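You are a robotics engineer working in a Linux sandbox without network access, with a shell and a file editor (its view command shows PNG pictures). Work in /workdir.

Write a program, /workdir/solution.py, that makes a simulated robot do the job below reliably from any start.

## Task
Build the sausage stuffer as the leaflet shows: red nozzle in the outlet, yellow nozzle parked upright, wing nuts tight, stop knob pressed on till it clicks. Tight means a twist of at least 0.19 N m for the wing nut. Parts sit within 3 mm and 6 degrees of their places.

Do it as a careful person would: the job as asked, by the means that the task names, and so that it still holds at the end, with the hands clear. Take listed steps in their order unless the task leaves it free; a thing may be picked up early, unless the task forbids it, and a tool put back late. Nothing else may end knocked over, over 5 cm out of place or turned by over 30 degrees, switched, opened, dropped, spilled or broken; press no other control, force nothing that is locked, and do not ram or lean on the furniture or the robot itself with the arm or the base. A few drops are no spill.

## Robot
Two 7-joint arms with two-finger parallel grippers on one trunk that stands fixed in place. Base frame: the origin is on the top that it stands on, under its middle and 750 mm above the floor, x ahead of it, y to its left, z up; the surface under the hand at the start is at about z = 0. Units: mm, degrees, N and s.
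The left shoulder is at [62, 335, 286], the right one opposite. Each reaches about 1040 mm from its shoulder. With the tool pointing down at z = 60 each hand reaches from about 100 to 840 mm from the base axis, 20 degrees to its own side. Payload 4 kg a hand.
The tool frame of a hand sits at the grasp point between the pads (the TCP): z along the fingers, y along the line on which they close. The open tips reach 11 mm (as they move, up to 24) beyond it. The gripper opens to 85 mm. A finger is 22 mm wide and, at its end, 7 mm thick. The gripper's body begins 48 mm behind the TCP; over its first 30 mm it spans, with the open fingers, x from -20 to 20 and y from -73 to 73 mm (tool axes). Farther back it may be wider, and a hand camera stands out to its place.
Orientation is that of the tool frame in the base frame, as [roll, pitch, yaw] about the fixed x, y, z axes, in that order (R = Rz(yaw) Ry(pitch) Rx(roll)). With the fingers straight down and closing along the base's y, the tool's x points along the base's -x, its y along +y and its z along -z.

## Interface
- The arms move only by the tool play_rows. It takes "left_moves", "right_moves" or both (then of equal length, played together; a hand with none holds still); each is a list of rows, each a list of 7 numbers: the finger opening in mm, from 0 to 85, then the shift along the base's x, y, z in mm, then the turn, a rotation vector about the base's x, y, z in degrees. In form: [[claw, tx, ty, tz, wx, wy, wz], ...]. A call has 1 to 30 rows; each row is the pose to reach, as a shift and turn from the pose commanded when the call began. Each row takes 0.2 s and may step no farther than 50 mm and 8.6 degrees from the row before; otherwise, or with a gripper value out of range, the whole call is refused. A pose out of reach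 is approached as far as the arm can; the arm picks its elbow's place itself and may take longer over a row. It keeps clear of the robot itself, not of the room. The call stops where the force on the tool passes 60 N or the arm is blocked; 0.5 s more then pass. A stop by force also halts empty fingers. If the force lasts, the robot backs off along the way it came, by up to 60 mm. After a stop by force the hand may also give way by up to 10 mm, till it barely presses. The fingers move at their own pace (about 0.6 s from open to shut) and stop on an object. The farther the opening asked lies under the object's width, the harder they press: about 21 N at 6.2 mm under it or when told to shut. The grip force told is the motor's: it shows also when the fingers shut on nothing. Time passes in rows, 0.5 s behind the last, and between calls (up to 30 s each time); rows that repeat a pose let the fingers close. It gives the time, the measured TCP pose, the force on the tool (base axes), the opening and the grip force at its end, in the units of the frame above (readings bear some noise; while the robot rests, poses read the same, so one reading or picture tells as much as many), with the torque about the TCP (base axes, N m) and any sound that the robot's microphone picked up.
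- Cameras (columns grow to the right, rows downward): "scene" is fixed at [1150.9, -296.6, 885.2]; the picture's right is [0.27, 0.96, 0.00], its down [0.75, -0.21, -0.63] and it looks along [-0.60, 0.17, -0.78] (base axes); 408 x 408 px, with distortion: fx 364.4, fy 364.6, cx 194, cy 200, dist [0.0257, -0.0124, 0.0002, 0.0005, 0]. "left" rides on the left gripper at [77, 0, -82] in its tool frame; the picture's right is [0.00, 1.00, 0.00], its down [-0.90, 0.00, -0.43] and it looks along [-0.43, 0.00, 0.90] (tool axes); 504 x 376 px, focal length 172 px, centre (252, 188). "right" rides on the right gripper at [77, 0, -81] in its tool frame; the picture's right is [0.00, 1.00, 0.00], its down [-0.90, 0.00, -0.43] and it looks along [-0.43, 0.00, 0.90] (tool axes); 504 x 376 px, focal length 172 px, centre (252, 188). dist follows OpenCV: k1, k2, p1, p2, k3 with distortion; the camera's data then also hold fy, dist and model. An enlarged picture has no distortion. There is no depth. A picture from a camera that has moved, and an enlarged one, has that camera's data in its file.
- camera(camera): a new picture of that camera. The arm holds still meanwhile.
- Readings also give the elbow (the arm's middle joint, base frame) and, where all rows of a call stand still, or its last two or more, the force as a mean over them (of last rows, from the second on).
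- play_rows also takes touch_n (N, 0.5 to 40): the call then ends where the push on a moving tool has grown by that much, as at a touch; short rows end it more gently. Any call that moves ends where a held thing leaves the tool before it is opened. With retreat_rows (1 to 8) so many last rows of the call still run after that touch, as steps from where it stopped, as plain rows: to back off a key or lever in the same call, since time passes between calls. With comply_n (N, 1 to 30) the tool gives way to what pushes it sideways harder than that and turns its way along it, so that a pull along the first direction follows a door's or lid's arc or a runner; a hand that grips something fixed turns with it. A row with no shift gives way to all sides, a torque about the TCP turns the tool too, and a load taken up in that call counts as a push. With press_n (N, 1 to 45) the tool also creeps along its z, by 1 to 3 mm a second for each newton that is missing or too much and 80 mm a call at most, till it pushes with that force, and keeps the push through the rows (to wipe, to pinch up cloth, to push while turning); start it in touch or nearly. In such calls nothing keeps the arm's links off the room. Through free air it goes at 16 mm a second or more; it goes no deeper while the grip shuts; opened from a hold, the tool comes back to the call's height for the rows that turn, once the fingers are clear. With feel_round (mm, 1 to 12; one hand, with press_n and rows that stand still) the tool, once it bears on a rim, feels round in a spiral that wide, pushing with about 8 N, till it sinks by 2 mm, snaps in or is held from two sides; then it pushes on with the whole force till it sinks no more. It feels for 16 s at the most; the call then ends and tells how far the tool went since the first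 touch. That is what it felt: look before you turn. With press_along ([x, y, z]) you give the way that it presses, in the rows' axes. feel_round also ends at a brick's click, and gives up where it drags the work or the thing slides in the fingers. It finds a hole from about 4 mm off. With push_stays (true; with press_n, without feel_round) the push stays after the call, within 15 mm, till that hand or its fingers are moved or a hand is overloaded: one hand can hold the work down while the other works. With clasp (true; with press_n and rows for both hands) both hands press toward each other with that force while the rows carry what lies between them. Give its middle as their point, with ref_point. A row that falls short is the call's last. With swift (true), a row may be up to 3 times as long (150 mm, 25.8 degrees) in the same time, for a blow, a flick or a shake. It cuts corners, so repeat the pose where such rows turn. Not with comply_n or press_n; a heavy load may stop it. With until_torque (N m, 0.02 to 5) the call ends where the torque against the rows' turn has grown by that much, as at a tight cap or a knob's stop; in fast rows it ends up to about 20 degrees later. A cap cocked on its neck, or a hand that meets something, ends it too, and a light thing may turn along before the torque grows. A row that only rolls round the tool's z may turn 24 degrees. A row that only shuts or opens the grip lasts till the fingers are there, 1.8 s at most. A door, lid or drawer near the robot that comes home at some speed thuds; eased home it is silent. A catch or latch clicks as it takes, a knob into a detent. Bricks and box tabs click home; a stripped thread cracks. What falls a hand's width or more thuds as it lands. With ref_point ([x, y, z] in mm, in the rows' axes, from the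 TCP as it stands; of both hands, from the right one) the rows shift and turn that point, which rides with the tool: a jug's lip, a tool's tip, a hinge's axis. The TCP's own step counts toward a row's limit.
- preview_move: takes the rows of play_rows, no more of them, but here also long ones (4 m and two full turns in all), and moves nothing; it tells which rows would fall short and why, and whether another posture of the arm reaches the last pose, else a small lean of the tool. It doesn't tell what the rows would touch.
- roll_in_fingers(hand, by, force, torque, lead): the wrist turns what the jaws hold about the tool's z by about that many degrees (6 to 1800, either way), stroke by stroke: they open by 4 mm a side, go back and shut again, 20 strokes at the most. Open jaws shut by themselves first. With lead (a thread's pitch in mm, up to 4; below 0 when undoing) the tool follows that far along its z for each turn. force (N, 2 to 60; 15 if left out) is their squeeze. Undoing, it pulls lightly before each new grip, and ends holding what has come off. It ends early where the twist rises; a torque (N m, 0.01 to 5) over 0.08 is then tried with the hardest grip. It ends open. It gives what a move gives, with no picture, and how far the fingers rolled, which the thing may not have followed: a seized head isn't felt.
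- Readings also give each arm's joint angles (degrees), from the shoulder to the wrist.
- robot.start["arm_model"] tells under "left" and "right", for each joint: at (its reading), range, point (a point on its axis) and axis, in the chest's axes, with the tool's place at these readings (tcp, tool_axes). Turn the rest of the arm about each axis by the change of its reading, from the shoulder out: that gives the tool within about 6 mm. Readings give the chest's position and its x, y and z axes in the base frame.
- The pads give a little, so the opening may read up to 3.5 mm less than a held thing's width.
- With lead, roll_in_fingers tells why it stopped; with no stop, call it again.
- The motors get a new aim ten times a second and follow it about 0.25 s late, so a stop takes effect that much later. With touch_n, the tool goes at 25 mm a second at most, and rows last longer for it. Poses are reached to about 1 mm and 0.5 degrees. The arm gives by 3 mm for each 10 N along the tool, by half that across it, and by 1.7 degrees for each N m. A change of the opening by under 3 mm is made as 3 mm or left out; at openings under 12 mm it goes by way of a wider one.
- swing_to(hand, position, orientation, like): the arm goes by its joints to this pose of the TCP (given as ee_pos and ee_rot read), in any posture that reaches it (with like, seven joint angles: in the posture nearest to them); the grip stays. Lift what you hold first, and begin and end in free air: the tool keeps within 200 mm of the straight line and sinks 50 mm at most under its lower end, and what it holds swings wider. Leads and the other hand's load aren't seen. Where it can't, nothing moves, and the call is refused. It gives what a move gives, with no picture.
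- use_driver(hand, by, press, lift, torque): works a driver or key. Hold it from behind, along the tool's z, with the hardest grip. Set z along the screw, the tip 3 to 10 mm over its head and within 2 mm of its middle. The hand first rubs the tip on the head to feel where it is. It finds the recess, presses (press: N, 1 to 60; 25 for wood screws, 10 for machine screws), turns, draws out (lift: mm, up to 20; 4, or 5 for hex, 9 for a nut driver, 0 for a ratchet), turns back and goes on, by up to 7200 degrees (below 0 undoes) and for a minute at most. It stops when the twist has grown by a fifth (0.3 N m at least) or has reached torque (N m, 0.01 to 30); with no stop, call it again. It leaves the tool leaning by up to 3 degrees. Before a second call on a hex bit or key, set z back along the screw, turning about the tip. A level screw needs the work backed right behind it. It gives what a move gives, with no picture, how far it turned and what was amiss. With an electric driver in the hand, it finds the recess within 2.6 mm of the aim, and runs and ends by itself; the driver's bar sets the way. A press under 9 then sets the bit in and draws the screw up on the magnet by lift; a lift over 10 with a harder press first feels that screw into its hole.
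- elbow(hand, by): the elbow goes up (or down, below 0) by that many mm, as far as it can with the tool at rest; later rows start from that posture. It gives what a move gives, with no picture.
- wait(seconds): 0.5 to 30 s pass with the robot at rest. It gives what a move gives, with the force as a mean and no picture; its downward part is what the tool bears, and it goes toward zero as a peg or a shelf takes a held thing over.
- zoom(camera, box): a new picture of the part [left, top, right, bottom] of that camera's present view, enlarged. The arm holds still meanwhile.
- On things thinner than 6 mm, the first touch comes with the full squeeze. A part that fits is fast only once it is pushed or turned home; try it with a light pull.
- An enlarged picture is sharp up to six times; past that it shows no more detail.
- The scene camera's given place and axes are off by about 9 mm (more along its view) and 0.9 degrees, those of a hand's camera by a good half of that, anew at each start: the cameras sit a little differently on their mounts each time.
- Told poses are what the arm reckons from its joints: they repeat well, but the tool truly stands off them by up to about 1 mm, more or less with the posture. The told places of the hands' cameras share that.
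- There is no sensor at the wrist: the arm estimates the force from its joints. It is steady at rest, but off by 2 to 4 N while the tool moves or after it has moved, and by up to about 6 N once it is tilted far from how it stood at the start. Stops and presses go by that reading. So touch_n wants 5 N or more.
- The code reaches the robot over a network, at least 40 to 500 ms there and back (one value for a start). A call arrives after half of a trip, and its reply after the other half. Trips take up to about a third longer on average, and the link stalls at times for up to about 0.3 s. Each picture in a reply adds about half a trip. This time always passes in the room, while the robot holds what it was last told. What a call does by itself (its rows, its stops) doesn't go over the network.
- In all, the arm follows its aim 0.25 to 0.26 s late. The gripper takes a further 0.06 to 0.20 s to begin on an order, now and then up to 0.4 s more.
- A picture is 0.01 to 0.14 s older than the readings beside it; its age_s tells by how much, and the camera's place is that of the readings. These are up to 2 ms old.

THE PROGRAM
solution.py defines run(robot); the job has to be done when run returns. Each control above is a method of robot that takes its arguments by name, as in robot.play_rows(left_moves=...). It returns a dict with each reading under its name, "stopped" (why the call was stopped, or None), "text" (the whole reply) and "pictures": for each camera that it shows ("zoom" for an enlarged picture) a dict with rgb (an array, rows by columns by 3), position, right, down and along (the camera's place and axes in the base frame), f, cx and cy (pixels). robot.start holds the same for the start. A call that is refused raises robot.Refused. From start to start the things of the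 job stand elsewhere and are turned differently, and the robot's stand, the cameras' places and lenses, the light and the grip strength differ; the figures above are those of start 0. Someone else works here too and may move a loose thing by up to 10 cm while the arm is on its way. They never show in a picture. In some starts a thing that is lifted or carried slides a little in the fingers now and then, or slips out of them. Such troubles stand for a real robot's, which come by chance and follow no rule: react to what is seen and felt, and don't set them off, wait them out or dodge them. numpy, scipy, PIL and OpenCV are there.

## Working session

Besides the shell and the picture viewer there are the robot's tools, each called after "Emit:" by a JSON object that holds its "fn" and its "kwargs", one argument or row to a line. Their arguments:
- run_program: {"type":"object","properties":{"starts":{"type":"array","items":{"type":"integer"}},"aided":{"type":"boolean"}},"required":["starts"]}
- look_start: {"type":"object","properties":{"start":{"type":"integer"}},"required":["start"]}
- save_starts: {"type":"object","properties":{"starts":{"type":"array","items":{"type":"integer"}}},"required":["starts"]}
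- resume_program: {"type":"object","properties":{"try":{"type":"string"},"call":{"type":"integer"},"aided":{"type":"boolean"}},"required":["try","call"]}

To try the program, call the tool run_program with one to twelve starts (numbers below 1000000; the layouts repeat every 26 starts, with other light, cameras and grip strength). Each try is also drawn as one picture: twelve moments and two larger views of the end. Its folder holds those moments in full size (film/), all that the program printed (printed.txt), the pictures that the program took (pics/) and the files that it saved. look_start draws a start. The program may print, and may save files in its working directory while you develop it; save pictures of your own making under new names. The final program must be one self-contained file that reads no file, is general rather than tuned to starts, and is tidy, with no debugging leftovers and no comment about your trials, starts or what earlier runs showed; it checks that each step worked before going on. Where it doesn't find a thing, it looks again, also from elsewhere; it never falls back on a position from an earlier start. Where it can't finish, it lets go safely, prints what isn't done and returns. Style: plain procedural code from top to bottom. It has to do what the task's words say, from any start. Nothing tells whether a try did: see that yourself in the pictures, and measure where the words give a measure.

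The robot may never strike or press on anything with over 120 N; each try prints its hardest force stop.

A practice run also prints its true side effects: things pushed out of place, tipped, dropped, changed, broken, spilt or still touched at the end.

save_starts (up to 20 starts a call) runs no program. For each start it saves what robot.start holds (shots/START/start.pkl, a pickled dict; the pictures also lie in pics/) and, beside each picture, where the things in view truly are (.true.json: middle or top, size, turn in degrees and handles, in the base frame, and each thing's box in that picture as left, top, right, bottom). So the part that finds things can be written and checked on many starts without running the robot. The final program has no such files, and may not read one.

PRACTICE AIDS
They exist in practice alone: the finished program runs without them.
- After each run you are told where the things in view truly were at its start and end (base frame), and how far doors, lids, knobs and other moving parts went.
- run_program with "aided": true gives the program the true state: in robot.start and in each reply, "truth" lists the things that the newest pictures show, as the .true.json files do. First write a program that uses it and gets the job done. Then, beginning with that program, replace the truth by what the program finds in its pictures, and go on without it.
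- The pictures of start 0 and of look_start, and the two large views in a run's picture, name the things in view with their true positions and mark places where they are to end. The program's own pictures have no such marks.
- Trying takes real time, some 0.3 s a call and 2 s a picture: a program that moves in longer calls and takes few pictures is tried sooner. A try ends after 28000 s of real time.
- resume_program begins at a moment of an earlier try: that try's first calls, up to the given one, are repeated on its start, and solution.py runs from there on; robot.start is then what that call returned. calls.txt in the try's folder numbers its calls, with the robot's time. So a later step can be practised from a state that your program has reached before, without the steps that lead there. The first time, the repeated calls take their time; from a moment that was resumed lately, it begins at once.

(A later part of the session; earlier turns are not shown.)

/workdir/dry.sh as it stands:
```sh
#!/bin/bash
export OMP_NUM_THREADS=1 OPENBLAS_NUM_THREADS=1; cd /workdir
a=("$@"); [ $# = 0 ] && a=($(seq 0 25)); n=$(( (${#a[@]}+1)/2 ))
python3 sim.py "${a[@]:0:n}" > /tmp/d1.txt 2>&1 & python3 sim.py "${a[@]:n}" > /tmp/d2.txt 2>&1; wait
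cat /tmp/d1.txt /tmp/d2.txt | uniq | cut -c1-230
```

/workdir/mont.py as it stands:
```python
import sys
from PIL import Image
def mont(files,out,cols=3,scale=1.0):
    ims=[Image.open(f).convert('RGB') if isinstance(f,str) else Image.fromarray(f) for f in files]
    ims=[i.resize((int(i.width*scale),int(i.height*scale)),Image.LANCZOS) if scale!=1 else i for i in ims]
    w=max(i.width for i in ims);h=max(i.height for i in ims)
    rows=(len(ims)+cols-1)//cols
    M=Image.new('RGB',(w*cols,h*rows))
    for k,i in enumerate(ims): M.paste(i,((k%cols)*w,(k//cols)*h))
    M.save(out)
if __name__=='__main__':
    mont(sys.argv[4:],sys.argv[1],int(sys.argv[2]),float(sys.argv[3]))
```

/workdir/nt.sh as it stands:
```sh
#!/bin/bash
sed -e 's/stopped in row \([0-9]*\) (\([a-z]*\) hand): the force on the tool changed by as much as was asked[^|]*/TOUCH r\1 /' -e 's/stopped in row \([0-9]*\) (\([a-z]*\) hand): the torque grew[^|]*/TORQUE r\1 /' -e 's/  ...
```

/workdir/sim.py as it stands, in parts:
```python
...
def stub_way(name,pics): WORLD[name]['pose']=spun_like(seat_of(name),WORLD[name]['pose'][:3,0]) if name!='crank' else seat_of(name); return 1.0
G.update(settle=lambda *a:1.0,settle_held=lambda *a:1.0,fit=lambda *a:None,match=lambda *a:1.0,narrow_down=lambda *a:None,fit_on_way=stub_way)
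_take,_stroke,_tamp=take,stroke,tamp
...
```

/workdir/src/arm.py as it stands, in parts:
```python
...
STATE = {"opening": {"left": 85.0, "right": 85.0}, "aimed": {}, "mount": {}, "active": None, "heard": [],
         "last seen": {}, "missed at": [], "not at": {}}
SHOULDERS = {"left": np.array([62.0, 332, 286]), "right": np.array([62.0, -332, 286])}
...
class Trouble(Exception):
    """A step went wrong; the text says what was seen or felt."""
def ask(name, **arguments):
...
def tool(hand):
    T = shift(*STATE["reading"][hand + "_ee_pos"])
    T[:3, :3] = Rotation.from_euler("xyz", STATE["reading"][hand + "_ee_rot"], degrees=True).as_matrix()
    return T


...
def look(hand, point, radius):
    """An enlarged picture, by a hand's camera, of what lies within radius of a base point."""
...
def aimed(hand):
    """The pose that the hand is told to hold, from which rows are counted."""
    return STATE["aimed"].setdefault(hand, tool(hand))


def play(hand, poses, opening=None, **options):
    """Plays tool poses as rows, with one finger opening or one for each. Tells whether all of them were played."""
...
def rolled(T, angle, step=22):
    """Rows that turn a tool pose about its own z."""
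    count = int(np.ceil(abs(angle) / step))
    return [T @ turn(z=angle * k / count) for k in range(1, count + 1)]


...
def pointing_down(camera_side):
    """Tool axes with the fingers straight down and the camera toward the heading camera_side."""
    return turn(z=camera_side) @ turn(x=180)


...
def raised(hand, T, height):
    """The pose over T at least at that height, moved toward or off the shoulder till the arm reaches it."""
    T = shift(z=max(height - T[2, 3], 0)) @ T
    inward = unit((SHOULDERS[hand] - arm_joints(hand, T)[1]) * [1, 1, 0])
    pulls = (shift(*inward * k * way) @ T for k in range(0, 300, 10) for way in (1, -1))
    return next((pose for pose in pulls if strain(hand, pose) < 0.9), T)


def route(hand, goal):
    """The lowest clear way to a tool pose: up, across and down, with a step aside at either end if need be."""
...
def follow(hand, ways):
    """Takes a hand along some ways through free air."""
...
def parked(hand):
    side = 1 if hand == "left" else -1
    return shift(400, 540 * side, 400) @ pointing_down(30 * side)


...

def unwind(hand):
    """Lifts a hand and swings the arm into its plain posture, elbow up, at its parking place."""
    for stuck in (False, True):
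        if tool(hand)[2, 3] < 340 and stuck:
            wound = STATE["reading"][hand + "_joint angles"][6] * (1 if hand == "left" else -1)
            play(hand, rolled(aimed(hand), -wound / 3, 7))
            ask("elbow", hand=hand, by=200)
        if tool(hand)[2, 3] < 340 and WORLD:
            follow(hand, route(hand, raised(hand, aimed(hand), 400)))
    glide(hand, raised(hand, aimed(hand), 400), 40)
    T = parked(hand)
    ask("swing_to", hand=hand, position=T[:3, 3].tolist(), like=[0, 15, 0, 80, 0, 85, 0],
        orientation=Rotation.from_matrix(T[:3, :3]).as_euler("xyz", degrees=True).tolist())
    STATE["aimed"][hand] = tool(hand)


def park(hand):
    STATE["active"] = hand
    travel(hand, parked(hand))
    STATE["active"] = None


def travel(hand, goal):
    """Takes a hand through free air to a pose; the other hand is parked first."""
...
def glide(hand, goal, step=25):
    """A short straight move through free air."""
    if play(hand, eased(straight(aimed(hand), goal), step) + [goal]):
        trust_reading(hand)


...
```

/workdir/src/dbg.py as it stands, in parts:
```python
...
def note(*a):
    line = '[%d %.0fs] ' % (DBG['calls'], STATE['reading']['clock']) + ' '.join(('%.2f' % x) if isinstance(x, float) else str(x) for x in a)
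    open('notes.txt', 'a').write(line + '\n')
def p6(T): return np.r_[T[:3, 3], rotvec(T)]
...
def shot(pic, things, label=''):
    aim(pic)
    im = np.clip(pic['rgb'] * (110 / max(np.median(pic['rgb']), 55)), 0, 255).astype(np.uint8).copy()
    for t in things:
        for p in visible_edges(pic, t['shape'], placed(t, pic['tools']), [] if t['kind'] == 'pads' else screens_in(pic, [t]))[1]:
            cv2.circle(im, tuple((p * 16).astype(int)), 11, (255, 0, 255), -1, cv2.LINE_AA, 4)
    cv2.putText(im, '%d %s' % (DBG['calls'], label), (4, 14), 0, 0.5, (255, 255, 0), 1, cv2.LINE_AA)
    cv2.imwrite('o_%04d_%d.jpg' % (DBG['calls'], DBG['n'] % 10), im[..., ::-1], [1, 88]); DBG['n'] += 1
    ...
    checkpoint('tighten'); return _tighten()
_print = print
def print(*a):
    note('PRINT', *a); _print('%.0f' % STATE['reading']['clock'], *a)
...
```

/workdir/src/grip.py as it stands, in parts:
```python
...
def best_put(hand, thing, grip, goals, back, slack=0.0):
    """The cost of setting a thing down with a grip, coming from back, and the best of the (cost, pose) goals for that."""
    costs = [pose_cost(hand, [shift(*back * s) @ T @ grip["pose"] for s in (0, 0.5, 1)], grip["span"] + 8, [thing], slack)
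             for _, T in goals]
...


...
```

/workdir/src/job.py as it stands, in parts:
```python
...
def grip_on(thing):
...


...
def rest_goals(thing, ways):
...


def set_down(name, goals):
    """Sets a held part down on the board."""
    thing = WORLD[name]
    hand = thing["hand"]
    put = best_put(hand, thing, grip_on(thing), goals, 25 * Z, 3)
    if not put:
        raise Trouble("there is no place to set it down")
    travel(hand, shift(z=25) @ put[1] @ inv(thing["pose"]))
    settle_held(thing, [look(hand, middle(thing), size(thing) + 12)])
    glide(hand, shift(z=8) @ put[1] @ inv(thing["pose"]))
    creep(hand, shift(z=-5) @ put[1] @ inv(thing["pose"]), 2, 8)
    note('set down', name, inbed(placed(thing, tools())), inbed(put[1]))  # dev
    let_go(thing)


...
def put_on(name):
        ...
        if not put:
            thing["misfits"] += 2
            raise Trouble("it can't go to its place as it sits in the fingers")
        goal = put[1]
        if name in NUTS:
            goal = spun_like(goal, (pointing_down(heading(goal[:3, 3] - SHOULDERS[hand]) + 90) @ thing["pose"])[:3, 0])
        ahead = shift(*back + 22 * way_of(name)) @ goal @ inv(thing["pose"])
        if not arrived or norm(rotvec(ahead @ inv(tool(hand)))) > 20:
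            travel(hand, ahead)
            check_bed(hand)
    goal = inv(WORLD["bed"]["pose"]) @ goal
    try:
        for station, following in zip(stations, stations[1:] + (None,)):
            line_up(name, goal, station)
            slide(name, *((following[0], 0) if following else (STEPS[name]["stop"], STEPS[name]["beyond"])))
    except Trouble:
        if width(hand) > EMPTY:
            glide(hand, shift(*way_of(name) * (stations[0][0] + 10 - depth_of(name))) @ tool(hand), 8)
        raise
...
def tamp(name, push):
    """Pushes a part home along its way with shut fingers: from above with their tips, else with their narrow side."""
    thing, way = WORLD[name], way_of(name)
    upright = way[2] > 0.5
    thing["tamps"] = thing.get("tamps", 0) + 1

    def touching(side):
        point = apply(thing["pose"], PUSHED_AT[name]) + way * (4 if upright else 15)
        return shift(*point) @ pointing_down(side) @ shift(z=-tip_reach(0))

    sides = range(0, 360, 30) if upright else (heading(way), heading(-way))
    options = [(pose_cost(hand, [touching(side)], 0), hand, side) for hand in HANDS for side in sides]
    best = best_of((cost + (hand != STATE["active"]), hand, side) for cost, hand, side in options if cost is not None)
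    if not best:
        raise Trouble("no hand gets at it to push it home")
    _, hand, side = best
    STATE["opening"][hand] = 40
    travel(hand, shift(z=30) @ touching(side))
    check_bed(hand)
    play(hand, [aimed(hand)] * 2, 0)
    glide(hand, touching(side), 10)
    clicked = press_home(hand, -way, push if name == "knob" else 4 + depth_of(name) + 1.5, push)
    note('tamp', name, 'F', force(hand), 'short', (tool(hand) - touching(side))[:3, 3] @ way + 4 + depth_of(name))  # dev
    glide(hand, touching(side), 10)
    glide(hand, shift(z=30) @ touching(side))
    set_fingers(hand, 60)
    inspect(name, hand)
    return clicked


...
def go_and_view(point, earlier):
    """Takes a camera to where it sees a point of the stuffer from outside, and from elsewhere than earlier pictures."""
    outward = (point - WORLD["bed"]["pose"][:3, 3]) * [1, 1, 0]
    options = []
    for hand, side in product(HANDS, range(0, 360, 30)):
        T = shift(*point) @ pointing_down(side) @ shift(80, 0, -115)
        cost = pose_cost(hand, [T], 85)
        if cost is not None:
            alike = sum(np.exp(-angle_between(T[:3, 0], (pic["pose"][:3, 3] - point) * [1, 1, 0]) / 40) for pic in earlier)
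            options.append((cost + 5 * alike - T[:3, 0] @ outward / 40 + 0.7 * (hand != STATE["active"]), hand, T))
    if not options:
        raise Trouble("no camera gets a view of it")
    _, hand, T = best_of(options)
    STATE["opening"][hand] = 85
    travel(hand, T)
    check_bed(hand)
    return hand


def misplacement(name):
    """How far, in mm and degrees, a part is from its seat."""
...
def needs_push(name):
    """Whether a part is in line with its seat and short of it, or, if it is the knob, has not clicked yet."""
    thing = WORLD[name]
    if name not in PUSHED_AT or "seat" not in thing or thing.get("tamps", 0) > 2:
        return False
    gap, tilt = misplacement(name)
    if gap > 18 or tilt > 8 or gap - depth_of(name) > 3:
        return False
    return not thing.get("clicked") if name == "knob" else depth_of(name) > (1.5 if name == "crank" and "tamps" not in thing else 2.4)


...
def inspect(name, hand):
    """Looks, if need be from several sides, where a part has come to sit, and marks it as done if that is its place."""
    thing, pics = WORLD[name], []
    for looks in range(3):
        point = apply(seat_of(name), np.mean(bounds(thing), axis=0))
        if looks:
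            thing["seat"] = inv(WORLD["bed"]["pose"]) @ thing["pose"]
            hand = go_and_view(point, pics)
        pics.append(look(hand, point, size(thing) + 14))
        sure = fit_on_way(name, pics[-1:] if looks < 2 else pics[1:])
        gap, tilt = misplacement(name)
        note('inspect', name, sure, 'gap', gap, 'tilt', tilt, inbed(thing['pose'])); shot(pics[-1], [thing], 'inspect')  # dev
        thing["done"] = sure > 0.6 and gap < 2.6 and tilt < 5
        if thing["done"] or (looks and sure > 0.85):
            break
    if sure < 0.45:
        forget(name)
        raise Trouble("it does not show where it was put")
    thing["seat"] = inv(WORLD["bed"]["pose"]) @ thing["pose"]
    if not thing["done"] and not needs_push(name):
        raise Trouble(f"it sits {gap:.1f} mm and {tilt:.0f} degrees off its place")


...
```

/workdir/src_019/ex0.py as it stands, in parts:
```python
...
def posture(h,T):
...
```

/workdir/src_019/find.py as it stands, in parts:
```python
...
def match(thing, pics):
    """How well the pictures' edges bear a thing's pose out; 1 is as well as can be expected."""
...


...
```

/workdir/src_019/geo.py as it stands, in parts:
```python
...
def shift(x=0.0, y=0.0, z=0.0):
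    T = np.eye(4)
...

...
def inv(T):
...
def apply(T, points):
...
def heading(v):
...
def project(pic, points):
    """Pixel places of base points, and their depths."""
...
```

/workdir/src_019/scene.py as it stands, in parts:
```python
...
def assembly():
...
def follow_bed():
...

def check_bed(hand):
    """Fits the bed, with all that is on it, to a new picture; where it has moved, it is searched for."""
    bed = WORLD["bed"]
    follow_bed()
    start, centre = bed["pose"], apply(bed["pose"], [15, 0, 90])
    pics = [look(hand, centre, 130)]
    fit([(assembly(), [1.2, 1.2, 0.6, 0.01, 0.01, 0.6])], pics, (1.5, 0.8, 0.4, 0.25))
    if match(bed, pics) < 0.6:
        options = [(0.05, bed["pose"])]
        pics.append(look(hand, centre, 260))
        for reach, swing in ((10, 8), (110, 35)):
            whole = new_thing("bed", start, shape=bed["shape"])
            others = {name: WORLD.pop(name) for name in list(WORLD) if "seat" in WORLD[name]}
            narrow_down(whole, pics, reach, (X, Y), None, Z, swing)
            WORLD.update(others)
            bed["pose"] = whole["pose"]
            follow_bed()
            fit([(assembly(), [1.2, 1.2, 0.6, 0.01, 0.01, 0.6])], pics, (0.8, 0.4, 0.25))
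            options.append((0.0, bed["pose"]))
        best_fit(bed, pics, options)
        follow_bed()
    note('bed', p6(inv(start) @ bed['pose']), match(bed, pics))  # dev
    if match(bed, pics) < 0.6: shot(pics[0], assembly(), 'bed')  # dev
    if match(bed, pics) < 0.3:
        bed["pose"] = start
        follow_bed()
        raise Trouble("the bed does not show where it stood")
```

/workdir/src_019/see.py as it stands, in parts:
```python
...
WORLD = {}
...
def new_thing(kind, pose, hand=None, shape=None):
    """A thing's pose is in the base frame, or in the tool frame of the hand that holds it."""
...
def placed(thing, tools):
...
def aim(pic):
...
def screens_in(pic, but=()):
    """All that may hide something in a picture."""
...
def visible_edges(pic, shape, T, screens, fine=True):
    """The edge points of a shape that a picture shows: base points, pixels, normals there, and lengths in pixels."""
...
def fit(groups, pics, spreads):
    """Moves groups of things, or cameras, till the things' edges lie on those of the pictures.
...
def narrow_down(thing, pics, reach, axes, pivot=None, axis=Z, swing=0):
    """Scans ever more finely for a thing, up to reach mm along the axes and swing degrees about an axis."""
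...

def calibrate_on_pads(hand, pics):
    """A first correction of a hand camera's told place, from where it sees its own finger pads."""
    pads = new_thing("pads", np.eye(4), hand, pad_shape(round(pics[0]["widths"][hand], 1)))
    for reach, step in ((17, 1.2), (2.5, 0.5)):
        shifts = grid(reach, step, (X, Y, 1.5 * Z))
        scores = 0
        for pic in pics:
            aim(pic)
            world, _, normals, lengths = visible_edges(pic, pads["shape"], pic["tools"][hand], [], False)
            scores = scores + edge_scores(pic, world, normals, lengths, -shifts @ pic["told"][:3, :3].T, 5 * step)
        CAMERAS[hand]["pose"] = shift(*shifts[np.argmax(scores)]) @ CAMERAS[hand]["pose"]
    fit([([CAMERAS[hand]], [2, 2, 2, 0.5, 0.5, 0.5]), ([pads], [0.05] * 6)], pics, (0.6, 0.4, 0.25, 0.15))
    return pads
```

```bash
cd /workdir && python3 - <<'E'
p='src/arm.py'; s=open(p).read()
a=s.index('def unwind(hand):'); b=s.index('def park(hand):')
s=s[:a]+'''def swing_home(hand):
    """Lifts a hand and swings the arm into its plain posture, elbow up, at its parking place."""
    glide(hand, raised(hand, aimed(hand), 400), 40)
    T = parked(hand)
    ask("swing_to", hand=hand, position=T[:3, 3].tolist(), like=[0, 15, 0, 80, 0, 85, 0],
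        orientation=Rotation.from_matrix(T[:3, :3]).as_euler("xyz", degrees=True).tolist())
    STATE["aimed"][hand] = tool(hand)


def unwind(hand):
    """Gets an arm out of a cramped posture. If it can't rise, its wrist is first turned back and its elbow raised."""
    for stuck in (False, True):
        if stuck and tool(hand)[2, 3] < 340:
            wound = STATE["reading"][hand + "_joint angles"][6] * (1 if hand == "left" else -1)
            play(hand, rolled(aimed(hand), -wound / 3, 7))
            ask("elbow", hand=hand, by=200)
        if tool(hand)[2, 3] < 340:
            follow(hand, route(hand, raised(hand, aimed(hand), 400)))
    swing_home(hand)


'''+s[b:]
open(p,'w').write(s)
p='src/scene.py'; s=open(p).read()
s=s.replace("        unwind(hand)\n","        swing_home(hand)\n")
open(p,'w').write(s)
E
./dry.sh
```

```text
0 clock 750 calls 233 cpu 39 gaR:3.5/0 baR:1.4/0 piR:2.8/14 heR:0.9/0 waR:2.6/0 waR:2.6/0 nuL:4.6/19 nuR:3.8/0 nuR:2.9/0 nuR:3.5/0 knR:2.4/14 crR:7.9/0 reR:1.3/0 foR:2.3/14 yeR:1.0/0
1 clock 692 calls 212 cpu 30 gaR:3.9/0 baR:1.4/0 piR:0.3/0 heR:1.0/0 waR:2.7/0 waR:2.6/0 nuR:2.8/0 nuR:4.1/0 knR:1.9/0 crR:8.1/0 reR:1.6/14 foR:2.4/14 yeL:1.5/0
nut 2: no grip on the nut is free
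search for nut 2
2 clock 367 calls 115 cpu 15 gaR:4.1/0 baR:1.4/0 piR:0.3/0 heR:0.8/0 waR:2.9/0 waR:2.7/0 nuL:3.2/0 nuL:3.6/0
3 clock 677 calls 204 cpu 22 gaR:3.5/0 baR:1.4/0 piR:0.5/0 heR:0.9/0 waL:3.2/0 waL:2.7/0 nuR:3.0/0 nuR:2.7/0 knR:3.2/14 crL:8.6/14 reR:2.0/14 foR:4.3/14 yeR:1.2/0
4 clock 689 calls 215 cpu 30 gaR:4.0/0 baR:1.4/0 piR:0.3/0 heR:1.3/0 waR:2.9/0 waR:2.6/0 nuR:3.4/0 nuR:3.5/0 nuR:2.7/0 knR:1.2/0 crR:8.9/0 reR:1.5/0 foR:2.3/14 yeR:1.0/0
5 clock 694 calls 212 cpu 22 gaR:3.6/0 baR:1.6/14 piR:3.0/14 heR:0.9/0 waR:2.8/0 waR:2.6/0 nuR:2.7/0 nuL:3.0/0 knR:1.7/0 crR:7.9/0 reR:1.3/0 foR:2.3/14 yeR:0.8/0
6 clock 764 calls 235 cpu 36 gaR:4.2/0 baR:1.4/0 piR:0.3/0 heR:1.0/0 waR:2.9/0 waR:2.7/0 nuR:4.3/19 nuR:3.5/0 nuL:5.2/19 nuR:3.8/0 knL:2.8/14 crR:9.2/0 reR:1.5/0 foR:2.3/14 yeL:1.5/0
7 clock 710 calls 223 cpu 32 gaR:5.2/0 baR:1.4/0 piR:0.8/0 heR:0.9/0 waR:3.5/0 waR:2.9/0 nuR:3.5/14 nuR:3.5/0 nuR:2.8/0 knR:1.9/0 crR:9.2/11 reR:1.3/0 foR:2.3/14 yeR:1.0/0
8 clock 694 calls 217 cpu 27 gaR:4.0/0 baR:1.4/0 piR:0.3/0 heR:0.9/0 waR:2.9/0 waR:2.6/0 nuR:2.7/0 nuR:3.1/0 knL:3.0/14 crR:9.2/0 yeR:0.4/0 reR:1.5/0 foR:2.3/14 yeR:1.0/0
9 clock 659 calls 203 cpu 25 gaR:4.0/0 baR:1.4/0 piR:0.4/0 heR:0.9/0 waR:2.9/0 waR:2.6/0 nuR:3.6/0 nuR:5.1/0 knR:2.6/14 crR:8.9/0 reR:1.5/0 foR:2.3/14 yeR:1.0/0
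10 clock 747 calls 229 cpu 37 gaR:4.4/0 baR:1.4/0 piR:0.5/0 heR:0.9/0 waL:3.2/0 waL:2.7/0 nuL:3.9/19 nuL:3.8/0 nuL:3.8/0 nuL:3.6/0 knR:1.5/0 crL:8.5/14 reR:2.0/14 foR:3.5/14 yeL:1.3/0
11 clock 718 calls 219 cpu 32 gaR:5.0/0 baR:1.4/0 piR:1.1/0 heR:0.9/0 waR:2.8/0 waR:2.6/0 nuR:2.8/0 nuR:2.9/0 nuR:3.6/0 knR:3.2/14 crR:8.7/14 reL:5.0/14 foR:2.8/14 yeR:1.0/0
12 clock 764 calls 232 cpu 38 gaR:4.1/0 baR:1.4/0 piR:0.5/0 heR:0.9/0 waL:3.2/0 waL:2.7/0 nuL:5.2/37 nuL:3.7/0 nuR:4.7/19 nuL:3.9/0 knL:1.5/0 crL:8.2/14 reR:2.0/14 foR:3.3/14 yeR:3.2/29
13 clock 739 calls 230 cpu 39 gaR:4.3/0 baR:1.4/0 piR:0.5/0 heR:1.0/0 waR:2.6/0 waR:2.6/0 nuR:3.2/0 nuR:3.8/0 nuL:3.6/12 nuR:4.1/0 knR:3.0/14 crR:7.4/0 reR:1.3/0 foR:2.4/14 yeR:1.0/0
14 clock 703 calls 213 cpu 30 gaR:4.0/0 baR:1.4/0 piR:0.5/0 heR:0.9/0 waL:3.4/0 waL:2.7/0 nuL:2.7/0 nuR:3.0/0 knL:2.6/0 crL:8.2/14 reR:2.0/14 foR:3.3/14 yeL:1.4/0
15 clock 718 calls 221 cpu 27 gaR:3.7/0 baR:1.4/0 piR:0.9/0 heR:0.9/0 waL:3.2/0 waL:2.7/0 nuL:4.1/0 nuL:2.7/0 nuL:3.6/0 knR:1.5/0 crL:8.5/14 reR:2.0/14 foR:3.3/14 yeR:1.0/0
nut 2: no grip on the nut is free
search for nut 2
16 clock 352 calls 107 cpu 10 gaR:4.6/0 baR:1.4/0 piR:0.7/0 heR:0.9/0 waR:2.9/0 waR:2.6/0 nuL:3.9/0
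17 clock 747 calls 233 cpu 29 gaR:3.9/0 baR:1.4/0 piR:0.3/0 heR:0.9/0 waR:2.6/0 waR:2.6/0 nuL:5.4/19 nuL:3.8/0 nuL:2.7/0 nuL:3.6/0 knR:1.6/0 crR:7.9/0 reR:1.3/0 foR:2.3/14 yeR:0.8/0
18 clock 684 calls 208 cpu 24 gaR:3.7/0 baR:1.4/0 piR:1.7/14 heR:0.9/0 waR:2.7/0 waR:2.6/0 nuR:2.8/0 nuR:2.8/0 knL:1.6/0 crL:8.1/14 reR:1.9/14 foR:2.4/14 yeR:1.0/0
19 clock 709 calls 218 cpu 27 gaR:3.9/0 baR:2.7/14 piR:0.3/0 heR:0.9/0 waR:2.7/0 waR:2.6/0 nuL:5.1/0 nuL:3.1/0 nuL:3.6/0 knR:1.5/0 crR:8.1/0 reR:1.7/14 foR:2.4/14 yeR:0.8/0
20 clock 678 calls 211 cpu 24 gaR:4.1/0 baR:1.4/0 piR:0.3/0 heR:0.9/0 waR:2.9/0 waR:2.6/0 nuR:2.8/0 nuR:4.0/0 knR:1.2/0 crR:8.9/0 yeR:0.3/0 reR:1.5/0 foR:2.3/14 yeR:1.0/0
21 clock 696 calls 209 cpu 25 gaR:4.4/0 baR:1.4/0 piR:0.5/0 heR:0.9/0 waL:3.2/0 waL:2.7/0 nuL:3.6/0 nuR:3.0/0 knR:2.5/14 crL:8.5/14 reR:2.0/14 foR:3.4/14 yeR:1.3/0
22 clock 720 calls 224 cpu 29 gaR:3.4/0 baR:1.4/0 piR:1.7/14 heR:0.9/0 waR:2.6/0 waR:2.6/0 nuR:5.9/19 nuR:3.6/0 nuR:2.7/0 knR:1.3/0 crR:7.3/0 reR:1.3/0 foR:2.4/14 yeR:1.0/0
23 clock 726 calls 222 cpu 38 gaR:3.9/0 baR:1.4/0 piR:0.3/0 heR:0.9/0 waR:2.7/0 waR:2.6/0 nuR:3.7/14 nuR:3.7/0 nuR:2.7/0 knL:1.7/0 crL:8.1/14 reR:2.0/14 foR:2.4/14 yeL:1.6/0
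24 clock 689 calls 212 cpu 27 gaR:4.2/0 baR:1.4/0 piR:1.3/14 heR:1.0/0 waR:2.6/0 waR:2.6/0 nuR:2.8/0 nuR:3.5/0 nuR:2.9/0 knR:2.6/14 crR:7.9/0 reR:1.4/0 foR:2.3/14 yeR:1.0/0
25 clock 715 calls 224 cpu 35 gaR:4.0/0 baR:1.4/0 piR:0.3/0 heR:0.9/0 waR:2.9/0 waR:2.6/0 nuR:3.2/0 nuR:4.1/19 nuR:3.7/0 knR:1.5/0 crR:8.9/0 reR:1.6/0 foR:2.3/14 yeR:1.0/0
```

```bash
cd /workdir && python3 - <<'E'
p='src/dbg.py'; s=open(p).read()
s=s.replace('''_print = print
''','''_survey = survey
def survey(hand, stops, twist=0):
    if twist: raise RuntimeError('dev: long search')
    return _survey(hand, stops, twist)
_print = print
''')
open(p,'w').write(s)
E
cat build.py; grep -n "checkpoint crank" runs/019_start*/notes.txt; sed -n 330,336p runs/019_start113/calls.txt | cut -c1-150; python3 build.py "geo parts see find arm grip scene job dbg" runs/019_start113/cp_crank.pkl
```

```text
# python3 build.py "geo parts ..." [checkpoint.pkl ...]
import sys,base64,zlib,pickle,os
s=''.join(open(f'/workdir/src/{f}.py').read() for f in sys.argv[1].split())
blobs={}
for f in sys.argv[2:]:
    raw=open(f,'rb').read(); n=pickle.loads(raw)[3]
    t=[float(l.split()[1]) for l in open(os.path.dirname(f)+'/calls.txt') if l.split()[0]==str(n)][0]
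    blobs[t]=base64.b64encode(zlib.compress(raw)).decode(); print(f,'resume call',n,t)
if 'dbg' in sys.argv[1]: s+='\nBLOB=%r\n'%blobs
if 'dbg' not in sys.argv[1]: s=''.join(l for l in s.splitlines(True) if not l.rstrip().endswith('# dev'))
compile(s,'solution.py','exec'); open('/workdir/solution.py','w').write(s)
runs/019_start113/notes.txt:212:[333 748s] checkpoint crank cpu 115
runs/019_start117/notes.txt:229:[368 795s] checkpoint crank cpu 152
runs/019_start124/notes.txt:223:[370 998s] checkpoint crank cpu 171
330 744.3 s play_rows
331 746.0 s play_rows
332 747.9 s play_rows
333 748.0 s zoom
334 754.7 s play_rows
335 754.9 s zoom
336 756.9 s play_rows
runs/019_start113/cp_crank.pkl resume call 333 748.0
```

Emit:
{"fn": "resume_program", "kwargs": {
  "try": "019_start113",
  "call": 333
}}

```text
start 113: the program ran to its end; ended at 962 s after 115 calls; force stops 0; side effects: ww stuffer nozzle is still touched; picture: runs/020_start113/film.png
truly, at the start (base frame, mm): barrel gasket middle [754.0, -295.0, 23.0], turned 135.0 degrees; stuffer barrel middle [547.0, -167.0, 72.0], turned 117.0 degrees; stuffer piston middle [668.0, -227.0, 104.0], turned 145.0 degrees; gear head middle [204.0, 160.0, 38.0], turned -47.0 degrees; thick washer middle [668.0, -32.0, 22.0], turned 135.0 degrees; thick washer middle [629.0, 7.0, 22.0], turned 135.0 degrees; stuffer crank middle [732.0, -137.0, 25.0], turned 135.0 degrees; wide nozzle middle [338.0, 278.0, 34.0], turned 169.0 degrees; thin nozzle middle [260.0, 40.0, 70.0], turned 66.0 degrees; nozzle fork middle [503.0, 133.0, 47.0], turned 135.0 degrees; wing nut middle [363.0, 45.0, 23.0], turned 126.0 degrees; wing nut middle [395.0, 208.0, 23.0], turned 123.0 degrees; stop knob middle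 [805.0, -237.0, 26.0], turned 175.0 degrees; stuffer bed middle [445.0, -49.0, 113.0], turned 135.0 degrees; stuffer board middle [484.0, -25.0, 16.0], turned 135.0 degrees; sausage stuffer leaflet middle [427.0, -398.0, 133.0], turned 134.0 degrees
truly, at the end (base frame, mm): barrel gasket middle [463.0, -64.0, 65.0], turned -138.0 degrees; stuffer barrel middle [462.0, -63.0, 128.0], turned 158.0 degrees; stuffer piston middle [461.0, -64.0, 167.0], turned 72.0 degrees; gear head middle [475.0, -79.0, 208.0], turned 133.0 degrees; thick washer middle [415.0, -108.0, 200.0], turned -131.0 degrees; thick washer middle [511.0, -18.0, 200.0], turned 63.0 degrees; stuffer crank middle [529.0, -136.0, 180.0], turned 133.0 degrees; wide nozzle middle [373.0, 73.0, 53.0], turned -177.0 degrees; thin nozzle middle [261.0, 40.0, 70.0], turned 66.0 degrees; nozzle fork middle [502.0, 134.0, 47.0], turned 135.0 degrees; wing nut middle [414.0, -109.0, 212.0], turned 170.0 degrees; wing nut middle [510.0, -18.0, 212.0], turned -156.0 degrees; stop knob middle [461.0, -64.0, 261.0], turned 103.0 degrees; stuffer bed middle [448.0, -48.0, 113.0], turned 133.0 degrees; stuffer board middle [485.0, -24.0, 16.0], turned 135.0 degrees
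870 red nozzle: it stopped 19 mm short of its place
907 red nozzle: it stopped 19 mm short of its place
951 red nozzle: it stopped 31 mm short of its place
952 red nozzle: there is no place to set it down
954 red nozzle: there is no place to set it down
955 red nozzle: there is no place to set it down
956 red nozzle: there is no place to set it down
957 red nozzle: there is no place to set it down
958 Stopped: gave up on the red nozzle. Not done: red nozzle, fork, yellow nozzle.
958 last move: there is no place to set it down
960 last move: there is no place to set it down
961 last move: there is no place to set it down
962 The hands are not clear: gave up on the last move.
end 962
```

```bash
cd /workdir && ./nt.sh runs/020_start113/notes.txt | cut -c1-230; ls runs/020_start113 | head -60
```

```text
[333 748s] checkpoint crank cpu 1
[333 748s] take crank right cost 8.48 span 26 lean 1.72
[335 755s] confirm crank [-1. 0.17 -0.49 -0.59 0.29 0.24] 1.03 [-200.4 -175.32 12.27 -69.68 -68.01 70.44]
[338 759s] confirm crank [ 0.21 -0.51 0.26 -0.57 0.17 0.09] 1.01 [-200.65 -175.1 12.79 -70.25 -68.27 70.12]
[340 762s] width 26.10 off [ 0.01 -0.21 0.33 -0.06 0.02 0.21] F [-1.9 0.9 -0.9]
[343 767s] bed [-0.42 0.54 -0.08 -0. -0. 0.21] 0.86
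[344 767s] held crank [-0.26 -0.5 0.35] [-0.49 -0.29 0.23] 0.90
[344 767s] miss [ 15.39 -14.28 -0.87] 0.73
[346 770s] line crank held [0.28 0.43 0.02] [-0.24 0.26 -0.32] 0.80 head [0.09 0.08 0.18] 1.02
[346 770s] miss [-0.52 -0.17 -0.17] 0.32
[348 772s] line crank held [-0.21 0.02 0.06] [-0.23 -0.07 -0.08] 0.82 head [-0. -0.2 0.08] 0.98
[348 772s] miss [-0.55 0.08 -0.41] 0.53
[350 774s] line crank held [0.29 0.16 0.21] [-0.2 -0.01 -0.04] 0.86 head [ 0.24 -0.37 0.02] 0.93
[350 774s] miss [-0.39 0.21 -0.14] 0.33
[351 780s] slide crank short -0.04 F [ 4.9 -1.2 -4.8] w 26.10
[354 783s] inspect crank 0.93 gap 4.65 tilt 2.48 [ -59.3 -0.24 202.44 -129.33 0.73 124.18]
[356 786s] bed [ 0.33 -0.33 0.09 0. 0. -0.44] 0.86
[357 786s] inspect crank 0.76 gap 3.41 tilt 0.81 [ -57.57 0.63 202.48 128.15 0.18 -126.37]
[359 793s] bed [ 0.03 0.07 -0.02 0. 0. 0.06] 0.90
[360 793s] inspect crank 0.87 gap 4.86 tilt 2.42 [ -60.2 0.58 204.03 -129.85 -0.33 124.51]
[362 802s] bed [ 0.33 -0.33 -0.17 0. -0. -0.03] 0.76
[365 810s] tamp crank F [ 5. -3.9 0. ] short 2.06
[369 814s] inspect crank 0.78 gap 2.17 tilt 2.25 [ -54.65 0.54 203.08 -129.44 -0.2 124.53]
[369 814s] checkpoint red nozzle cpu 18
[369 814s] take red nozzle right cost 1.54 span 21.60 lean 0.80
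[373 830s] confirm red nozzle [-0.2 1.67 0.73 0.41 0.31 0. ] 1.10 [ 269.59 -154.15 21.34 -127.59 -0.44 -126.55]
[376 835s] confirm red nozzle [-0.25 -0.3 -0.4 -0.02 0.41 -0. ] 1.12 [ 269.19 -153.85 21.09 -127.15 -0.41 -127.02]
[377 837s] width 21.40 off [-0.54 -0.19 -0.02 0.1 0.72 -0.09] F [-0.4 0.9 0.4]
[381 843s] bed [-3.09 8.45 0.03 0. 0. -7.71] 0.49
[382 843s] held red nozzle [ 0.3 -0.19 0.31] [-0. 0.47 0. ] 1.09
[382 843s] miss [-20.83 15.58 -0.51] 8.02
[384 850s] line red nozzle held [ 0.52 -0.17 0.04] [-0. -0.4 -0.14] 1.01 bed [ 0.49 0.36 -0.03] 0.31
[384 850s] miss [-0.53 -0.17 -0.38] 0.25
[386 852s] line red nozzle held [-0.2 0.13 -0.41] [-0. 0.05 0.21] 0.98 bed [-0.46 0.3 -0.05] 0.56
[386 852s] miss [ 0.84 -0.69 0.78] 0.16
[388 854s] line red nozzle held [ 0.01 0.16 -0.2 ] [-0. -0.04 -0.06] 0.98 bed [ 0.26 0. -0.01] 0.37
[388 854s] miss [-0.3 0.62 -0.22] 0.22
[389 857s] play_rows TOUCH r7 
[390 859s] play_rows TOUCH r6 
[390 859s] slide red nozzle short 29.50 F [-1. 0.5 -0.5] w 21.40
[391 865s] play_rows the right tool went since the first touch: [4.0, -10.2, 0.7] | stopped in row 2 (right hand): it sank and bears again, or is held from two sides; the commanded pose is now the measured one
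[392 867s] play_rows TOUCH r6 
[393 868s] play_rows TOUCH r6 
[393 868s] slide red nozzle short 19.02 F [-0.3 2.9 -1. ] w 21.40
[394 870s] PRINT red nozzle: it stopped 19 mm short of its place
[398 873s] bed [-4.32 5.59 0.06 0. 0. -6.02] 0.63
[399 873s] held red nozzle [-0.53 -0.3 0.06] [ 0. -0.13 -0.01] 1.10
[399 873s] miss [-19.51 19.31 -0.12] 6.03
[401 880s] line red nozzle held [ 0.09 -0.08 -0.1 ] [-0. -0.91 0.06] 0.95 bed [ 0.36 0.32 -0.02] -0.12
[401 880s] miss [-6.4 -1.58 -0.73] 1.14
[403 882s] line red nozzle held [ 0.24 -1.11 -0.34] [-0.01 0.02 0.67] 0.95 bed [ 0.07 -0.28 0.04] 0.18
[403 882s] miss [-6.47 -1.19 -0.88] 1.21
[405 884s] line red nozzle held [ 1.13 -1.4 -1.15] [-0.01 0.13 1.78] 0.95 bed [ 0.17 -0.19 0.02] 0.21
[405 884s] miss [-7.29 -0.29 0.34] 2.29
[407 886s] line red nozzle held [-3.9 -1.55 6.5 ] [0.05 5.22 1.57] 0.73 bed [ 0.22 0.21 -0.01] 0.21
[407 886s] miss [-3.05 -2.36 -6.23] 5.72
[409 888s] line red nozzle held [-0.03 -0.97 5.48] [0.07 5.88 0.77] 0.57 bed [-0.89 -0.61 -0.05] 0.26
[410 891s] play_rows TOUCH r6 
[411 893s] play_rows TOUCH r6 
[412 895s] play_rows TOUCH r6 
[412 895s] slide red nozzle short 29.83 F [-3.5 0.9 -1.8] w 21.80
[413 901s] play_rows the right tool went since the first touch: [2.4, -11.5, -0.7] | stopped in row 2 (right hand): it sank and bears again, or is held from two sides; the commanded pose is now the measured one
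[414 903s] play_rows TOUCH r6 
[415 905s] play_rows TOUCH r6 
[415 905s] slide red nozzle short 18.57 F [-2.2 1. -0.6] w 21.40
[416 907s] PRINT red nozzle: it stopped 19 mm short of its place
[420 910s] bed [ 8.14 -8.1 0.03 -0. -0. 2.24] 0.46
[421 910s] held red nozzle [ 2.05 1.03 -14.69] [ 0.09 -25.15 -0.81] 0.63
[424 919s] bed [ 0. -0. 0. -0. -0. -0.] 0.73
[424 919s] miss [-12.19 18.63 -0.32] 0.17
[426 924s] line red nozzle held [ 2.7 0.57 -5.27] [ 0. 1.24 -0.21] 0.55 bed [0. 0. 0.] 0.03
[426 924s] miss [-3.93 9.04 5.27] 2.13
[428 927s] line red nozzle held [-0.11 0.06 -0.03] [ 0.04 -0.48 -0.12] 0.43 bed [-0.22 0.25 -0.01] 0.31
[428 927s] miss [ 0.86 -5.69 1.72] 1.01
[430 929s] line red nozzle held [0.01 0.11 0.15] [-0.11 -0.18 0.42] 0.55 bed [-0.22 0.03 -0.01] 0.32
[430 929s] miss [ 1.38 -5.14 1.12] 1.62
[432 931s] line red nozzle held [-8.09 0.45 16.55] [ 0.04 16.16 -0.43] 0.65 bed [ 0.03 0.35 -0.05] -0.28
[432 931s] miss [ -5.42 -9.4 -15.38] 15.93
[434 934s] line red nozzle held [ 2.19 0.86 12.88] [-0.17 12.54 -1.05] 0.81 bed [-0.6 0.08 -0.09] 0.28
[435 937s] play_rows TOUCH r6 
[435 937s] slide red nozzle short 36.76 F [-3.8 0.5 -0.8] w 21.80
[436 946s] play_rows the right tool went since the first touch: [4.4, -3.5, 2.1] | stopped in row 2 (right hand): it sank and bears again, or is held from two sides; the commanded pose is now the measured one
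[437 948s] play_rows TOUCH r6 
[438 950s] play_rows TOUCH r6 
[438 950s] slide red nozzle short 31.25 F [-3.2 2.1 0. ] w 21.80
[439 951s] PRINT red nozzle: it stopped 31 mm short of its place
[440 952s] PRINT red nozzle: there is no place to set it down
[441 954s] PRINT red nozzle: there is no place to set it down
[442 955s] PRINT red nozzle: there is no place to set it down
[443 956s] PRINT red nozzle: there is no place to set it down
[444 957s] PRINT red nozzle: there is no place to set it down
[445 958s] PRINT Stopped: gave up on the red nozzle. Not done: red nozzle, fork, yellow nozzle.
[445 958s] PRINT last move: there is no place to set it down
[446 960s] PRINT last move: there is no place to set it down
[447 961s] PRINT last move: there is no place to set it down
[448 962s] PRINT The hands are not clear: gave up on the last move.
[448 962s] end cpu 49
calls.txt
cp_crank.pkl
cp_red_nozzle.pkl
film
film.png
log.pkl
notes.txt
o_0335_0.jpg
o_0338_1.jpg
o_0344_2.jpg
o_0346_3.jpg
o_0348_4.jpg
o_0350_5.jpg
o_0354_6.jpg
o_0357_7.jpg
o_0360_8.jpg
o_0369_9.jpg
o_0373_0.jpg
o_0376_1.jpg
o_0381_2.jpg
o_0382_3.jpg
o_0384_4.jpg
o_0386_5.jpg
o_0388_6.jpg
o_0399_7.jpg
o_0401_8.jpg
o_0403_9.jpg
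o_0405_0.jpg
o_0407_1.jpg
o_0409_2.jpg
o_0420_3.jpg
o_0421_4.jpg
o_0426_5.jpg
o_0428_6.jpg
o_0430_7.jpg
o_0432_8.jpg
o_0434_9.jpg
pics
printed.txt
solution.py
```

```bash
cd /workdir/runs/020_start113 && python3 ../../mont.py /tmp/m.png 3 1 o_0369_9.jpg o_0381_2.jpg o_0382_3.jpg o_0384_4.jpg o_0388_6.jpg o_0399_7.jpg
```

```text
(no output)
```

View /tmp/m.png

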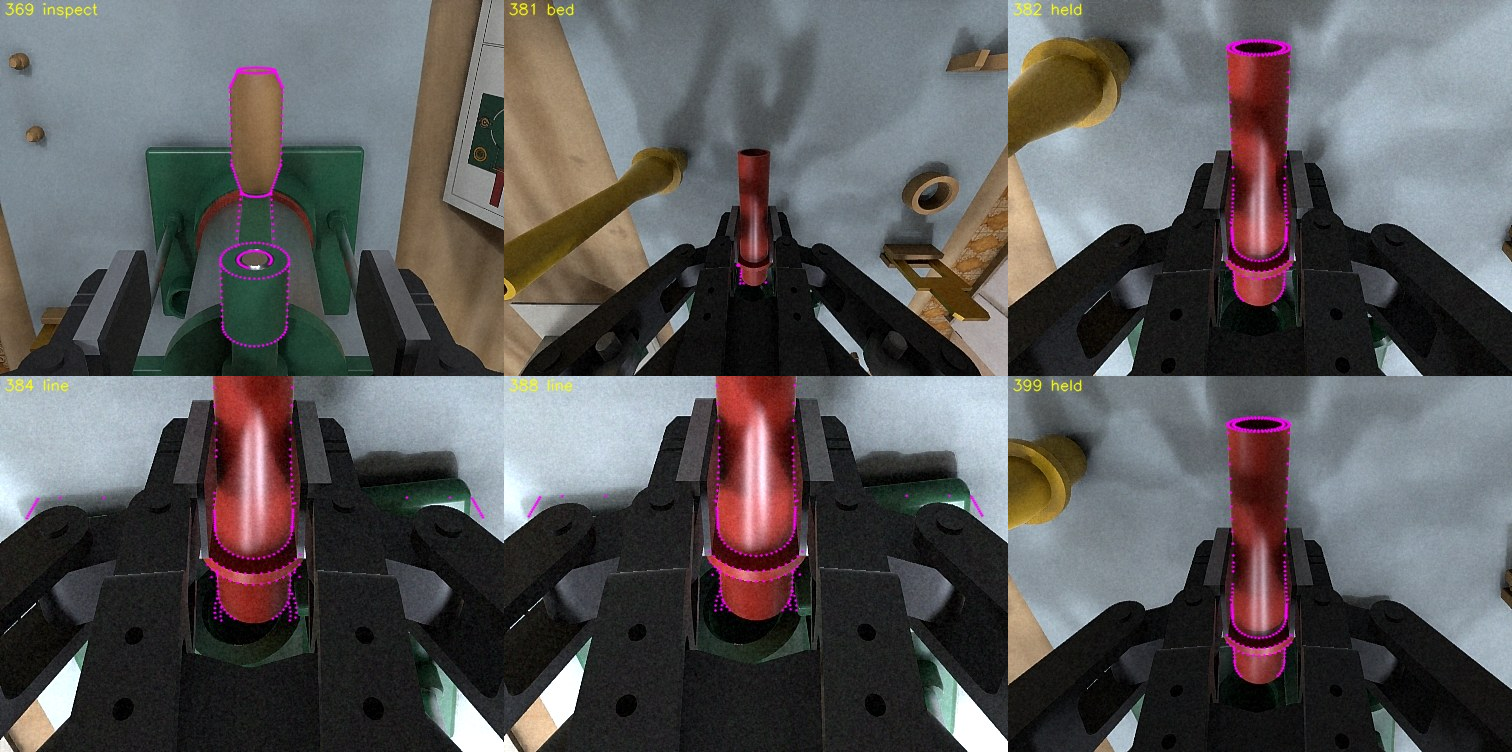

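```bash
cd /workdir && python3 - <<'E'
p='src/see.py'; s=open(p).read()
s=s.replace('''def calibrate_on_pads(''','''def in_view(thing, pic):
    """The length in mm of those edges of a thing that a picture should show."""
    aim(pic)
    world, _, _, lengths = visible_edges(pic, thing["shape"], placed(thing, pic["tools"]), screens_in(pic, [thing]), False)
    return lengths @ project(pic, world)[1] / pic["f"]


def calibrate_on_pads(''')
open(p,'w').write(s)

p='src/scene.py'; s=open(p).read()
a=s.index('def check_bed(hand):')
s=s[:a]+'''def fit_bed(pics):
    """Fits the bed, with all that is on it, to pictures. Keeps that, and tells so, if they show it clearly."""
    bed, start = WORLD["bed"], WORLD["bed"]["pose"]
    follow_bed()
    fit([(assembly(), [1.2, 1.2, 0.6, 0.01, 0.01, 0.6])], pics, (1.5, 0.8, 0.4, 0.25))
    note('bed', p6(inv(start) @ bed['pose']), match(bed, pics), in_view(bed, pics[0]))  # dev
    if match(bed, pics) > 0.6 and in_view(bed, pics[0]) > 150:
        return True
    shot(pics[0], assembly(), 'bed')  # dev
    bed["pose"] = start
    follow_bed()
    return False


def find_bed_again(hand):
    """Looks at the bed from above; where it has moved, it is searched for."""
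    bed, start = WORLD["bed"], WORLD["bed"]["pose"]
    centre = apply(start, [15, 0, 90])
    for side, height, reach in ((0, 345, 10), (50, 380, 110), (-50, 400, 130)):
        T = shift(*start[:3, 3]) @ pointing_down(heading(centre - SHOULDERS[hand]) + side)
        travel(hand, raised(hand, T @ shift(x=-30), height))
        pics = [look(hand, centre, 130)]
        if fit_bed(pics):
            return
        pics.append(look(hand, centre, 260))
        whole = new_thing("bed", start)
        others = {name: WORLD.pop(name) for name in list(WORLD) if "seat" in WORLD[name]}
        narrow_down(whole, pics, reach, (X, Y), None, Z, reach / 3 + 5)
        WORLD.update(others)
        bed["pose"] = whole["pose"]
        if fit_bed(pics):
            return
        bed["pose"] = start
        follow_bed()
    raise Trouble("the bed does not show where it stood")


def arrive(hand, goal):
    """Takes a hand to a pose at the stuffer, and makes sure where the stuffer stands."""
    goal = inv(WORLD["bed"]["pose"]) @ goal
    travel(hand, WORLD["bed"]["pose"] @ goal)
    if not fit_bed([look(hand, apply(WORLD["bed"]["pose"], [15, 0, 90]), 130)]):
        find_bed_again(hand)
        travel(hand, WORLD["bed"]["pose"] @ goal)
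'''
open(p,'w').write(s)

p='src/job.py'; s=open(p).read()
s=s.replace('''            travel(hand, ahead)
            check_bed(hand)
''','''            arrive(hand, ahead)
''').replace('''    travel(hand, shift(z=30) @ touching(side))
    check_bed(hand)
''','''    arrive(hand, shift(z=30) @ touching(side))
''').replace('''    travel(hand, T)
    check_bed(hand)
''','''    arrive(hand, T)
''').replace('''            check_bed(hand)
''','''            arrive(hand, aimed(hand))
''')
s=s.replace('''        if thing["done"] or (looks and sure > 0.85):
            break
''','''        if thing["done"] or (sure > 0.8 and (looks or needs_push(name))):
            break
''').replace('''        if looks:
            thing["seat"] = inv(WORLD["bed"]["pose"]) @ thing["pose"]
            hand = go_and_view(point, pics)
''','''        if looks:
            hand = go_and_view(point, pics)
''').replace('''        gap, tilt = misplacement(name)
        note('inspect\'''','''        thing["seat"] = inv(WORLD["bed"]["pose"]) @ thing["pose"]
        gap, tilt = misplacement(name)
        note('inspect\'''').replace('''    thing["seat"] = inv(WORLD["bed"]["pose"]) @ thing["pose"]
    if not thing["done"] and not''','''    if not thing["done"] and not''')
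s=s.replace('''    put = best_put(hand, thing, grip_on(thing), goals, 25 * Z, 3)
    if not put:
        raise Trouble("there is no place to set it down")
''','''    put = best_put(hand, thing, grip_on(thing), goals, 25 * Z, 3)
    if not put:
        as_held = pointing_down(0) @ shift(*-thing["pose"][:3, 3]) @ thing["pose"]
        put = best_put(hand, thing, grip_on(thing), [(cost, shift(z=lift) @ T) for lift in (0, 12, 24)
                                                     for cost, T in rest_goals(thing, [as_held])], 25 * Z, 1)
    if not put:
        raise Trouble("there is no place to set it down")
''')
s=s.replace("[(cost, shift(z=lift) @ T) for lift","[(cost + lift, shift(z=lift) @ T) for lift")
open(p,'w').write(s)
p='sim.py'; s=open(p).read()
s=s.replace("G.update(settle=","G.update(in_view=lambda *a:1000,settle=")
open(p,'w').write(s)
E
grep -n check_bed src/*.py; ./dry.sh 0 9; grep -n "^369\|^368" runs/020_start113/calls.txt; head -3 runs/020_start113/calls.txt
```

```text
0 clock 750 calls 233 cpu 35 gaR:3.5/0 baR:1.4/0 piR:2.8/14 heR:0.9/0 waR:2.6/0 waR:2.6/0 nuL:4.6/19 nuR:3.8/0 nuR:2.9/0 nuR:3.5/0 knR:2.4/14 crR:7.9/0 reR:1.3/0 foR:2.3/14 yeR:1.0/0
9 clock 659 calls 203 cpu 25 gaR:4.0/0 baR:1.4/0 piR:0.4/0 heR:0.9/0 waR:2.9/0 waR:2.6/0 nuR:3.6/0 nuR:5.1/0 knR:2.6/14 crR:8.9/0 reR:1.5/0 foR:2.3/14 yeR:1.0/0
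368:368 814.3 s play_rows
369:369 814.5 s zoom
1 2.0 s play_rows
2 9.7 s swing_to
3 11.4 s play_rows
```

```bash
cd /workdir && python3 build.py "geo parts see find arm grip scene job dbg" runs/019_start113/cp_crank.pkl
```

```text
runs/019_start113/cp_crank.pkl resume call 333 748.0
```

Emit:
{"fn": "resume_program", "kwargs": {
  "try": "019_start113",
  "call": 333
}}

```text
start 113: the program ran to its end; ended at 959 s after 113 calls; force stops 0; side effects: none; picture: runs/021_start113/film.png
truly, at the start (base frame, mm): barrel gasket middle [754.0, -295.0, 23.0], turned 135.0 degrees; stuffer barrel middle [547.0, -167.0, 72.0], turned 117.0 degrees; stuffer piston middle [668.0, -227.0, 104.0], turned 145.0 degrees; gear head middle [204.0, 160.0, 38.0], turned -47.0 degrees; thick washer middle [668.0, -32.0, 22.0], turned 135.0 degrees; thick washer middle [629.0, 7.0, 22.0], turned 135.0 degrees; stuffer crank middle [732.0, -137.0, 25.0], turned 135.0 degrees; wide nozzle middle [338.0, 278.0, 34.0], turned 169.0 degrees; thin nozzle middle [260.0, 40.0, 70.0], turned 66.0 degrees; nozzle fork middle [503.0, 133.0, 47.0], turned 135.0 degrees; wing nut middle [363.0, 45.0, 23.0], turned 126.0 degrees; wing nut middle [395.0, 208.0, 23.0], turned 123.0 degrees; stop knob middle [805.0, -237.0, 26.0], turned 175.0 degrees; stuffer bed middle [445.0, -49.0, 113.0], turned 135.0 degrees; stuffer board middle [484.0, -25.0, 16.0], turned 135.0 degrees; sausage stuffer leaflet middle [427.0, -398.0, 133.0], turned 134.0 degrees
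truly, at the end (base frame, mm): barrel gasket middle [461.0, -64.0, 65.0], turned -136.0 degrees; stuffer barrel middle [459.0, -63.0, 128.0], turned 160.0 degrees; stuffer piston middle [458.0, -63.0, 167.0], turned 74.0 degrees; gear head middle [473.0, -78.0, 208.0], turned 134.0 degrees; thick washer middle [413.0, -109.0, 200.0], turned -130.0 degrees; thick washer middle [507.0, -16.0, 200.0], turned 65.0 degrees; stuffer crank middle [528.0, -134.0, 180.0], turned 135.0 degrees; wide nozzle middle [377.0, 20.0, 46.0], turned -95.0 degrees; thin nozzle middle [451.0, 30.0, 84.0], turned 100.0 degrees; nozzle fork middle [394.0, 4.0, 61.0], turned 135.0 degrees; wing nut middle [413.0, -109.0, 212.0], turned 172.0 degrees; wing nut middle [506.0, -16.0, 212.0], turned -154.0 degrees; stop knob middle [458.0, -63.0, 261.0], turned 105.0 degrees; sausage stuffer leaflet middle [427.0, -398.0, 133.0], turned 134.0 degrees
end 958
```

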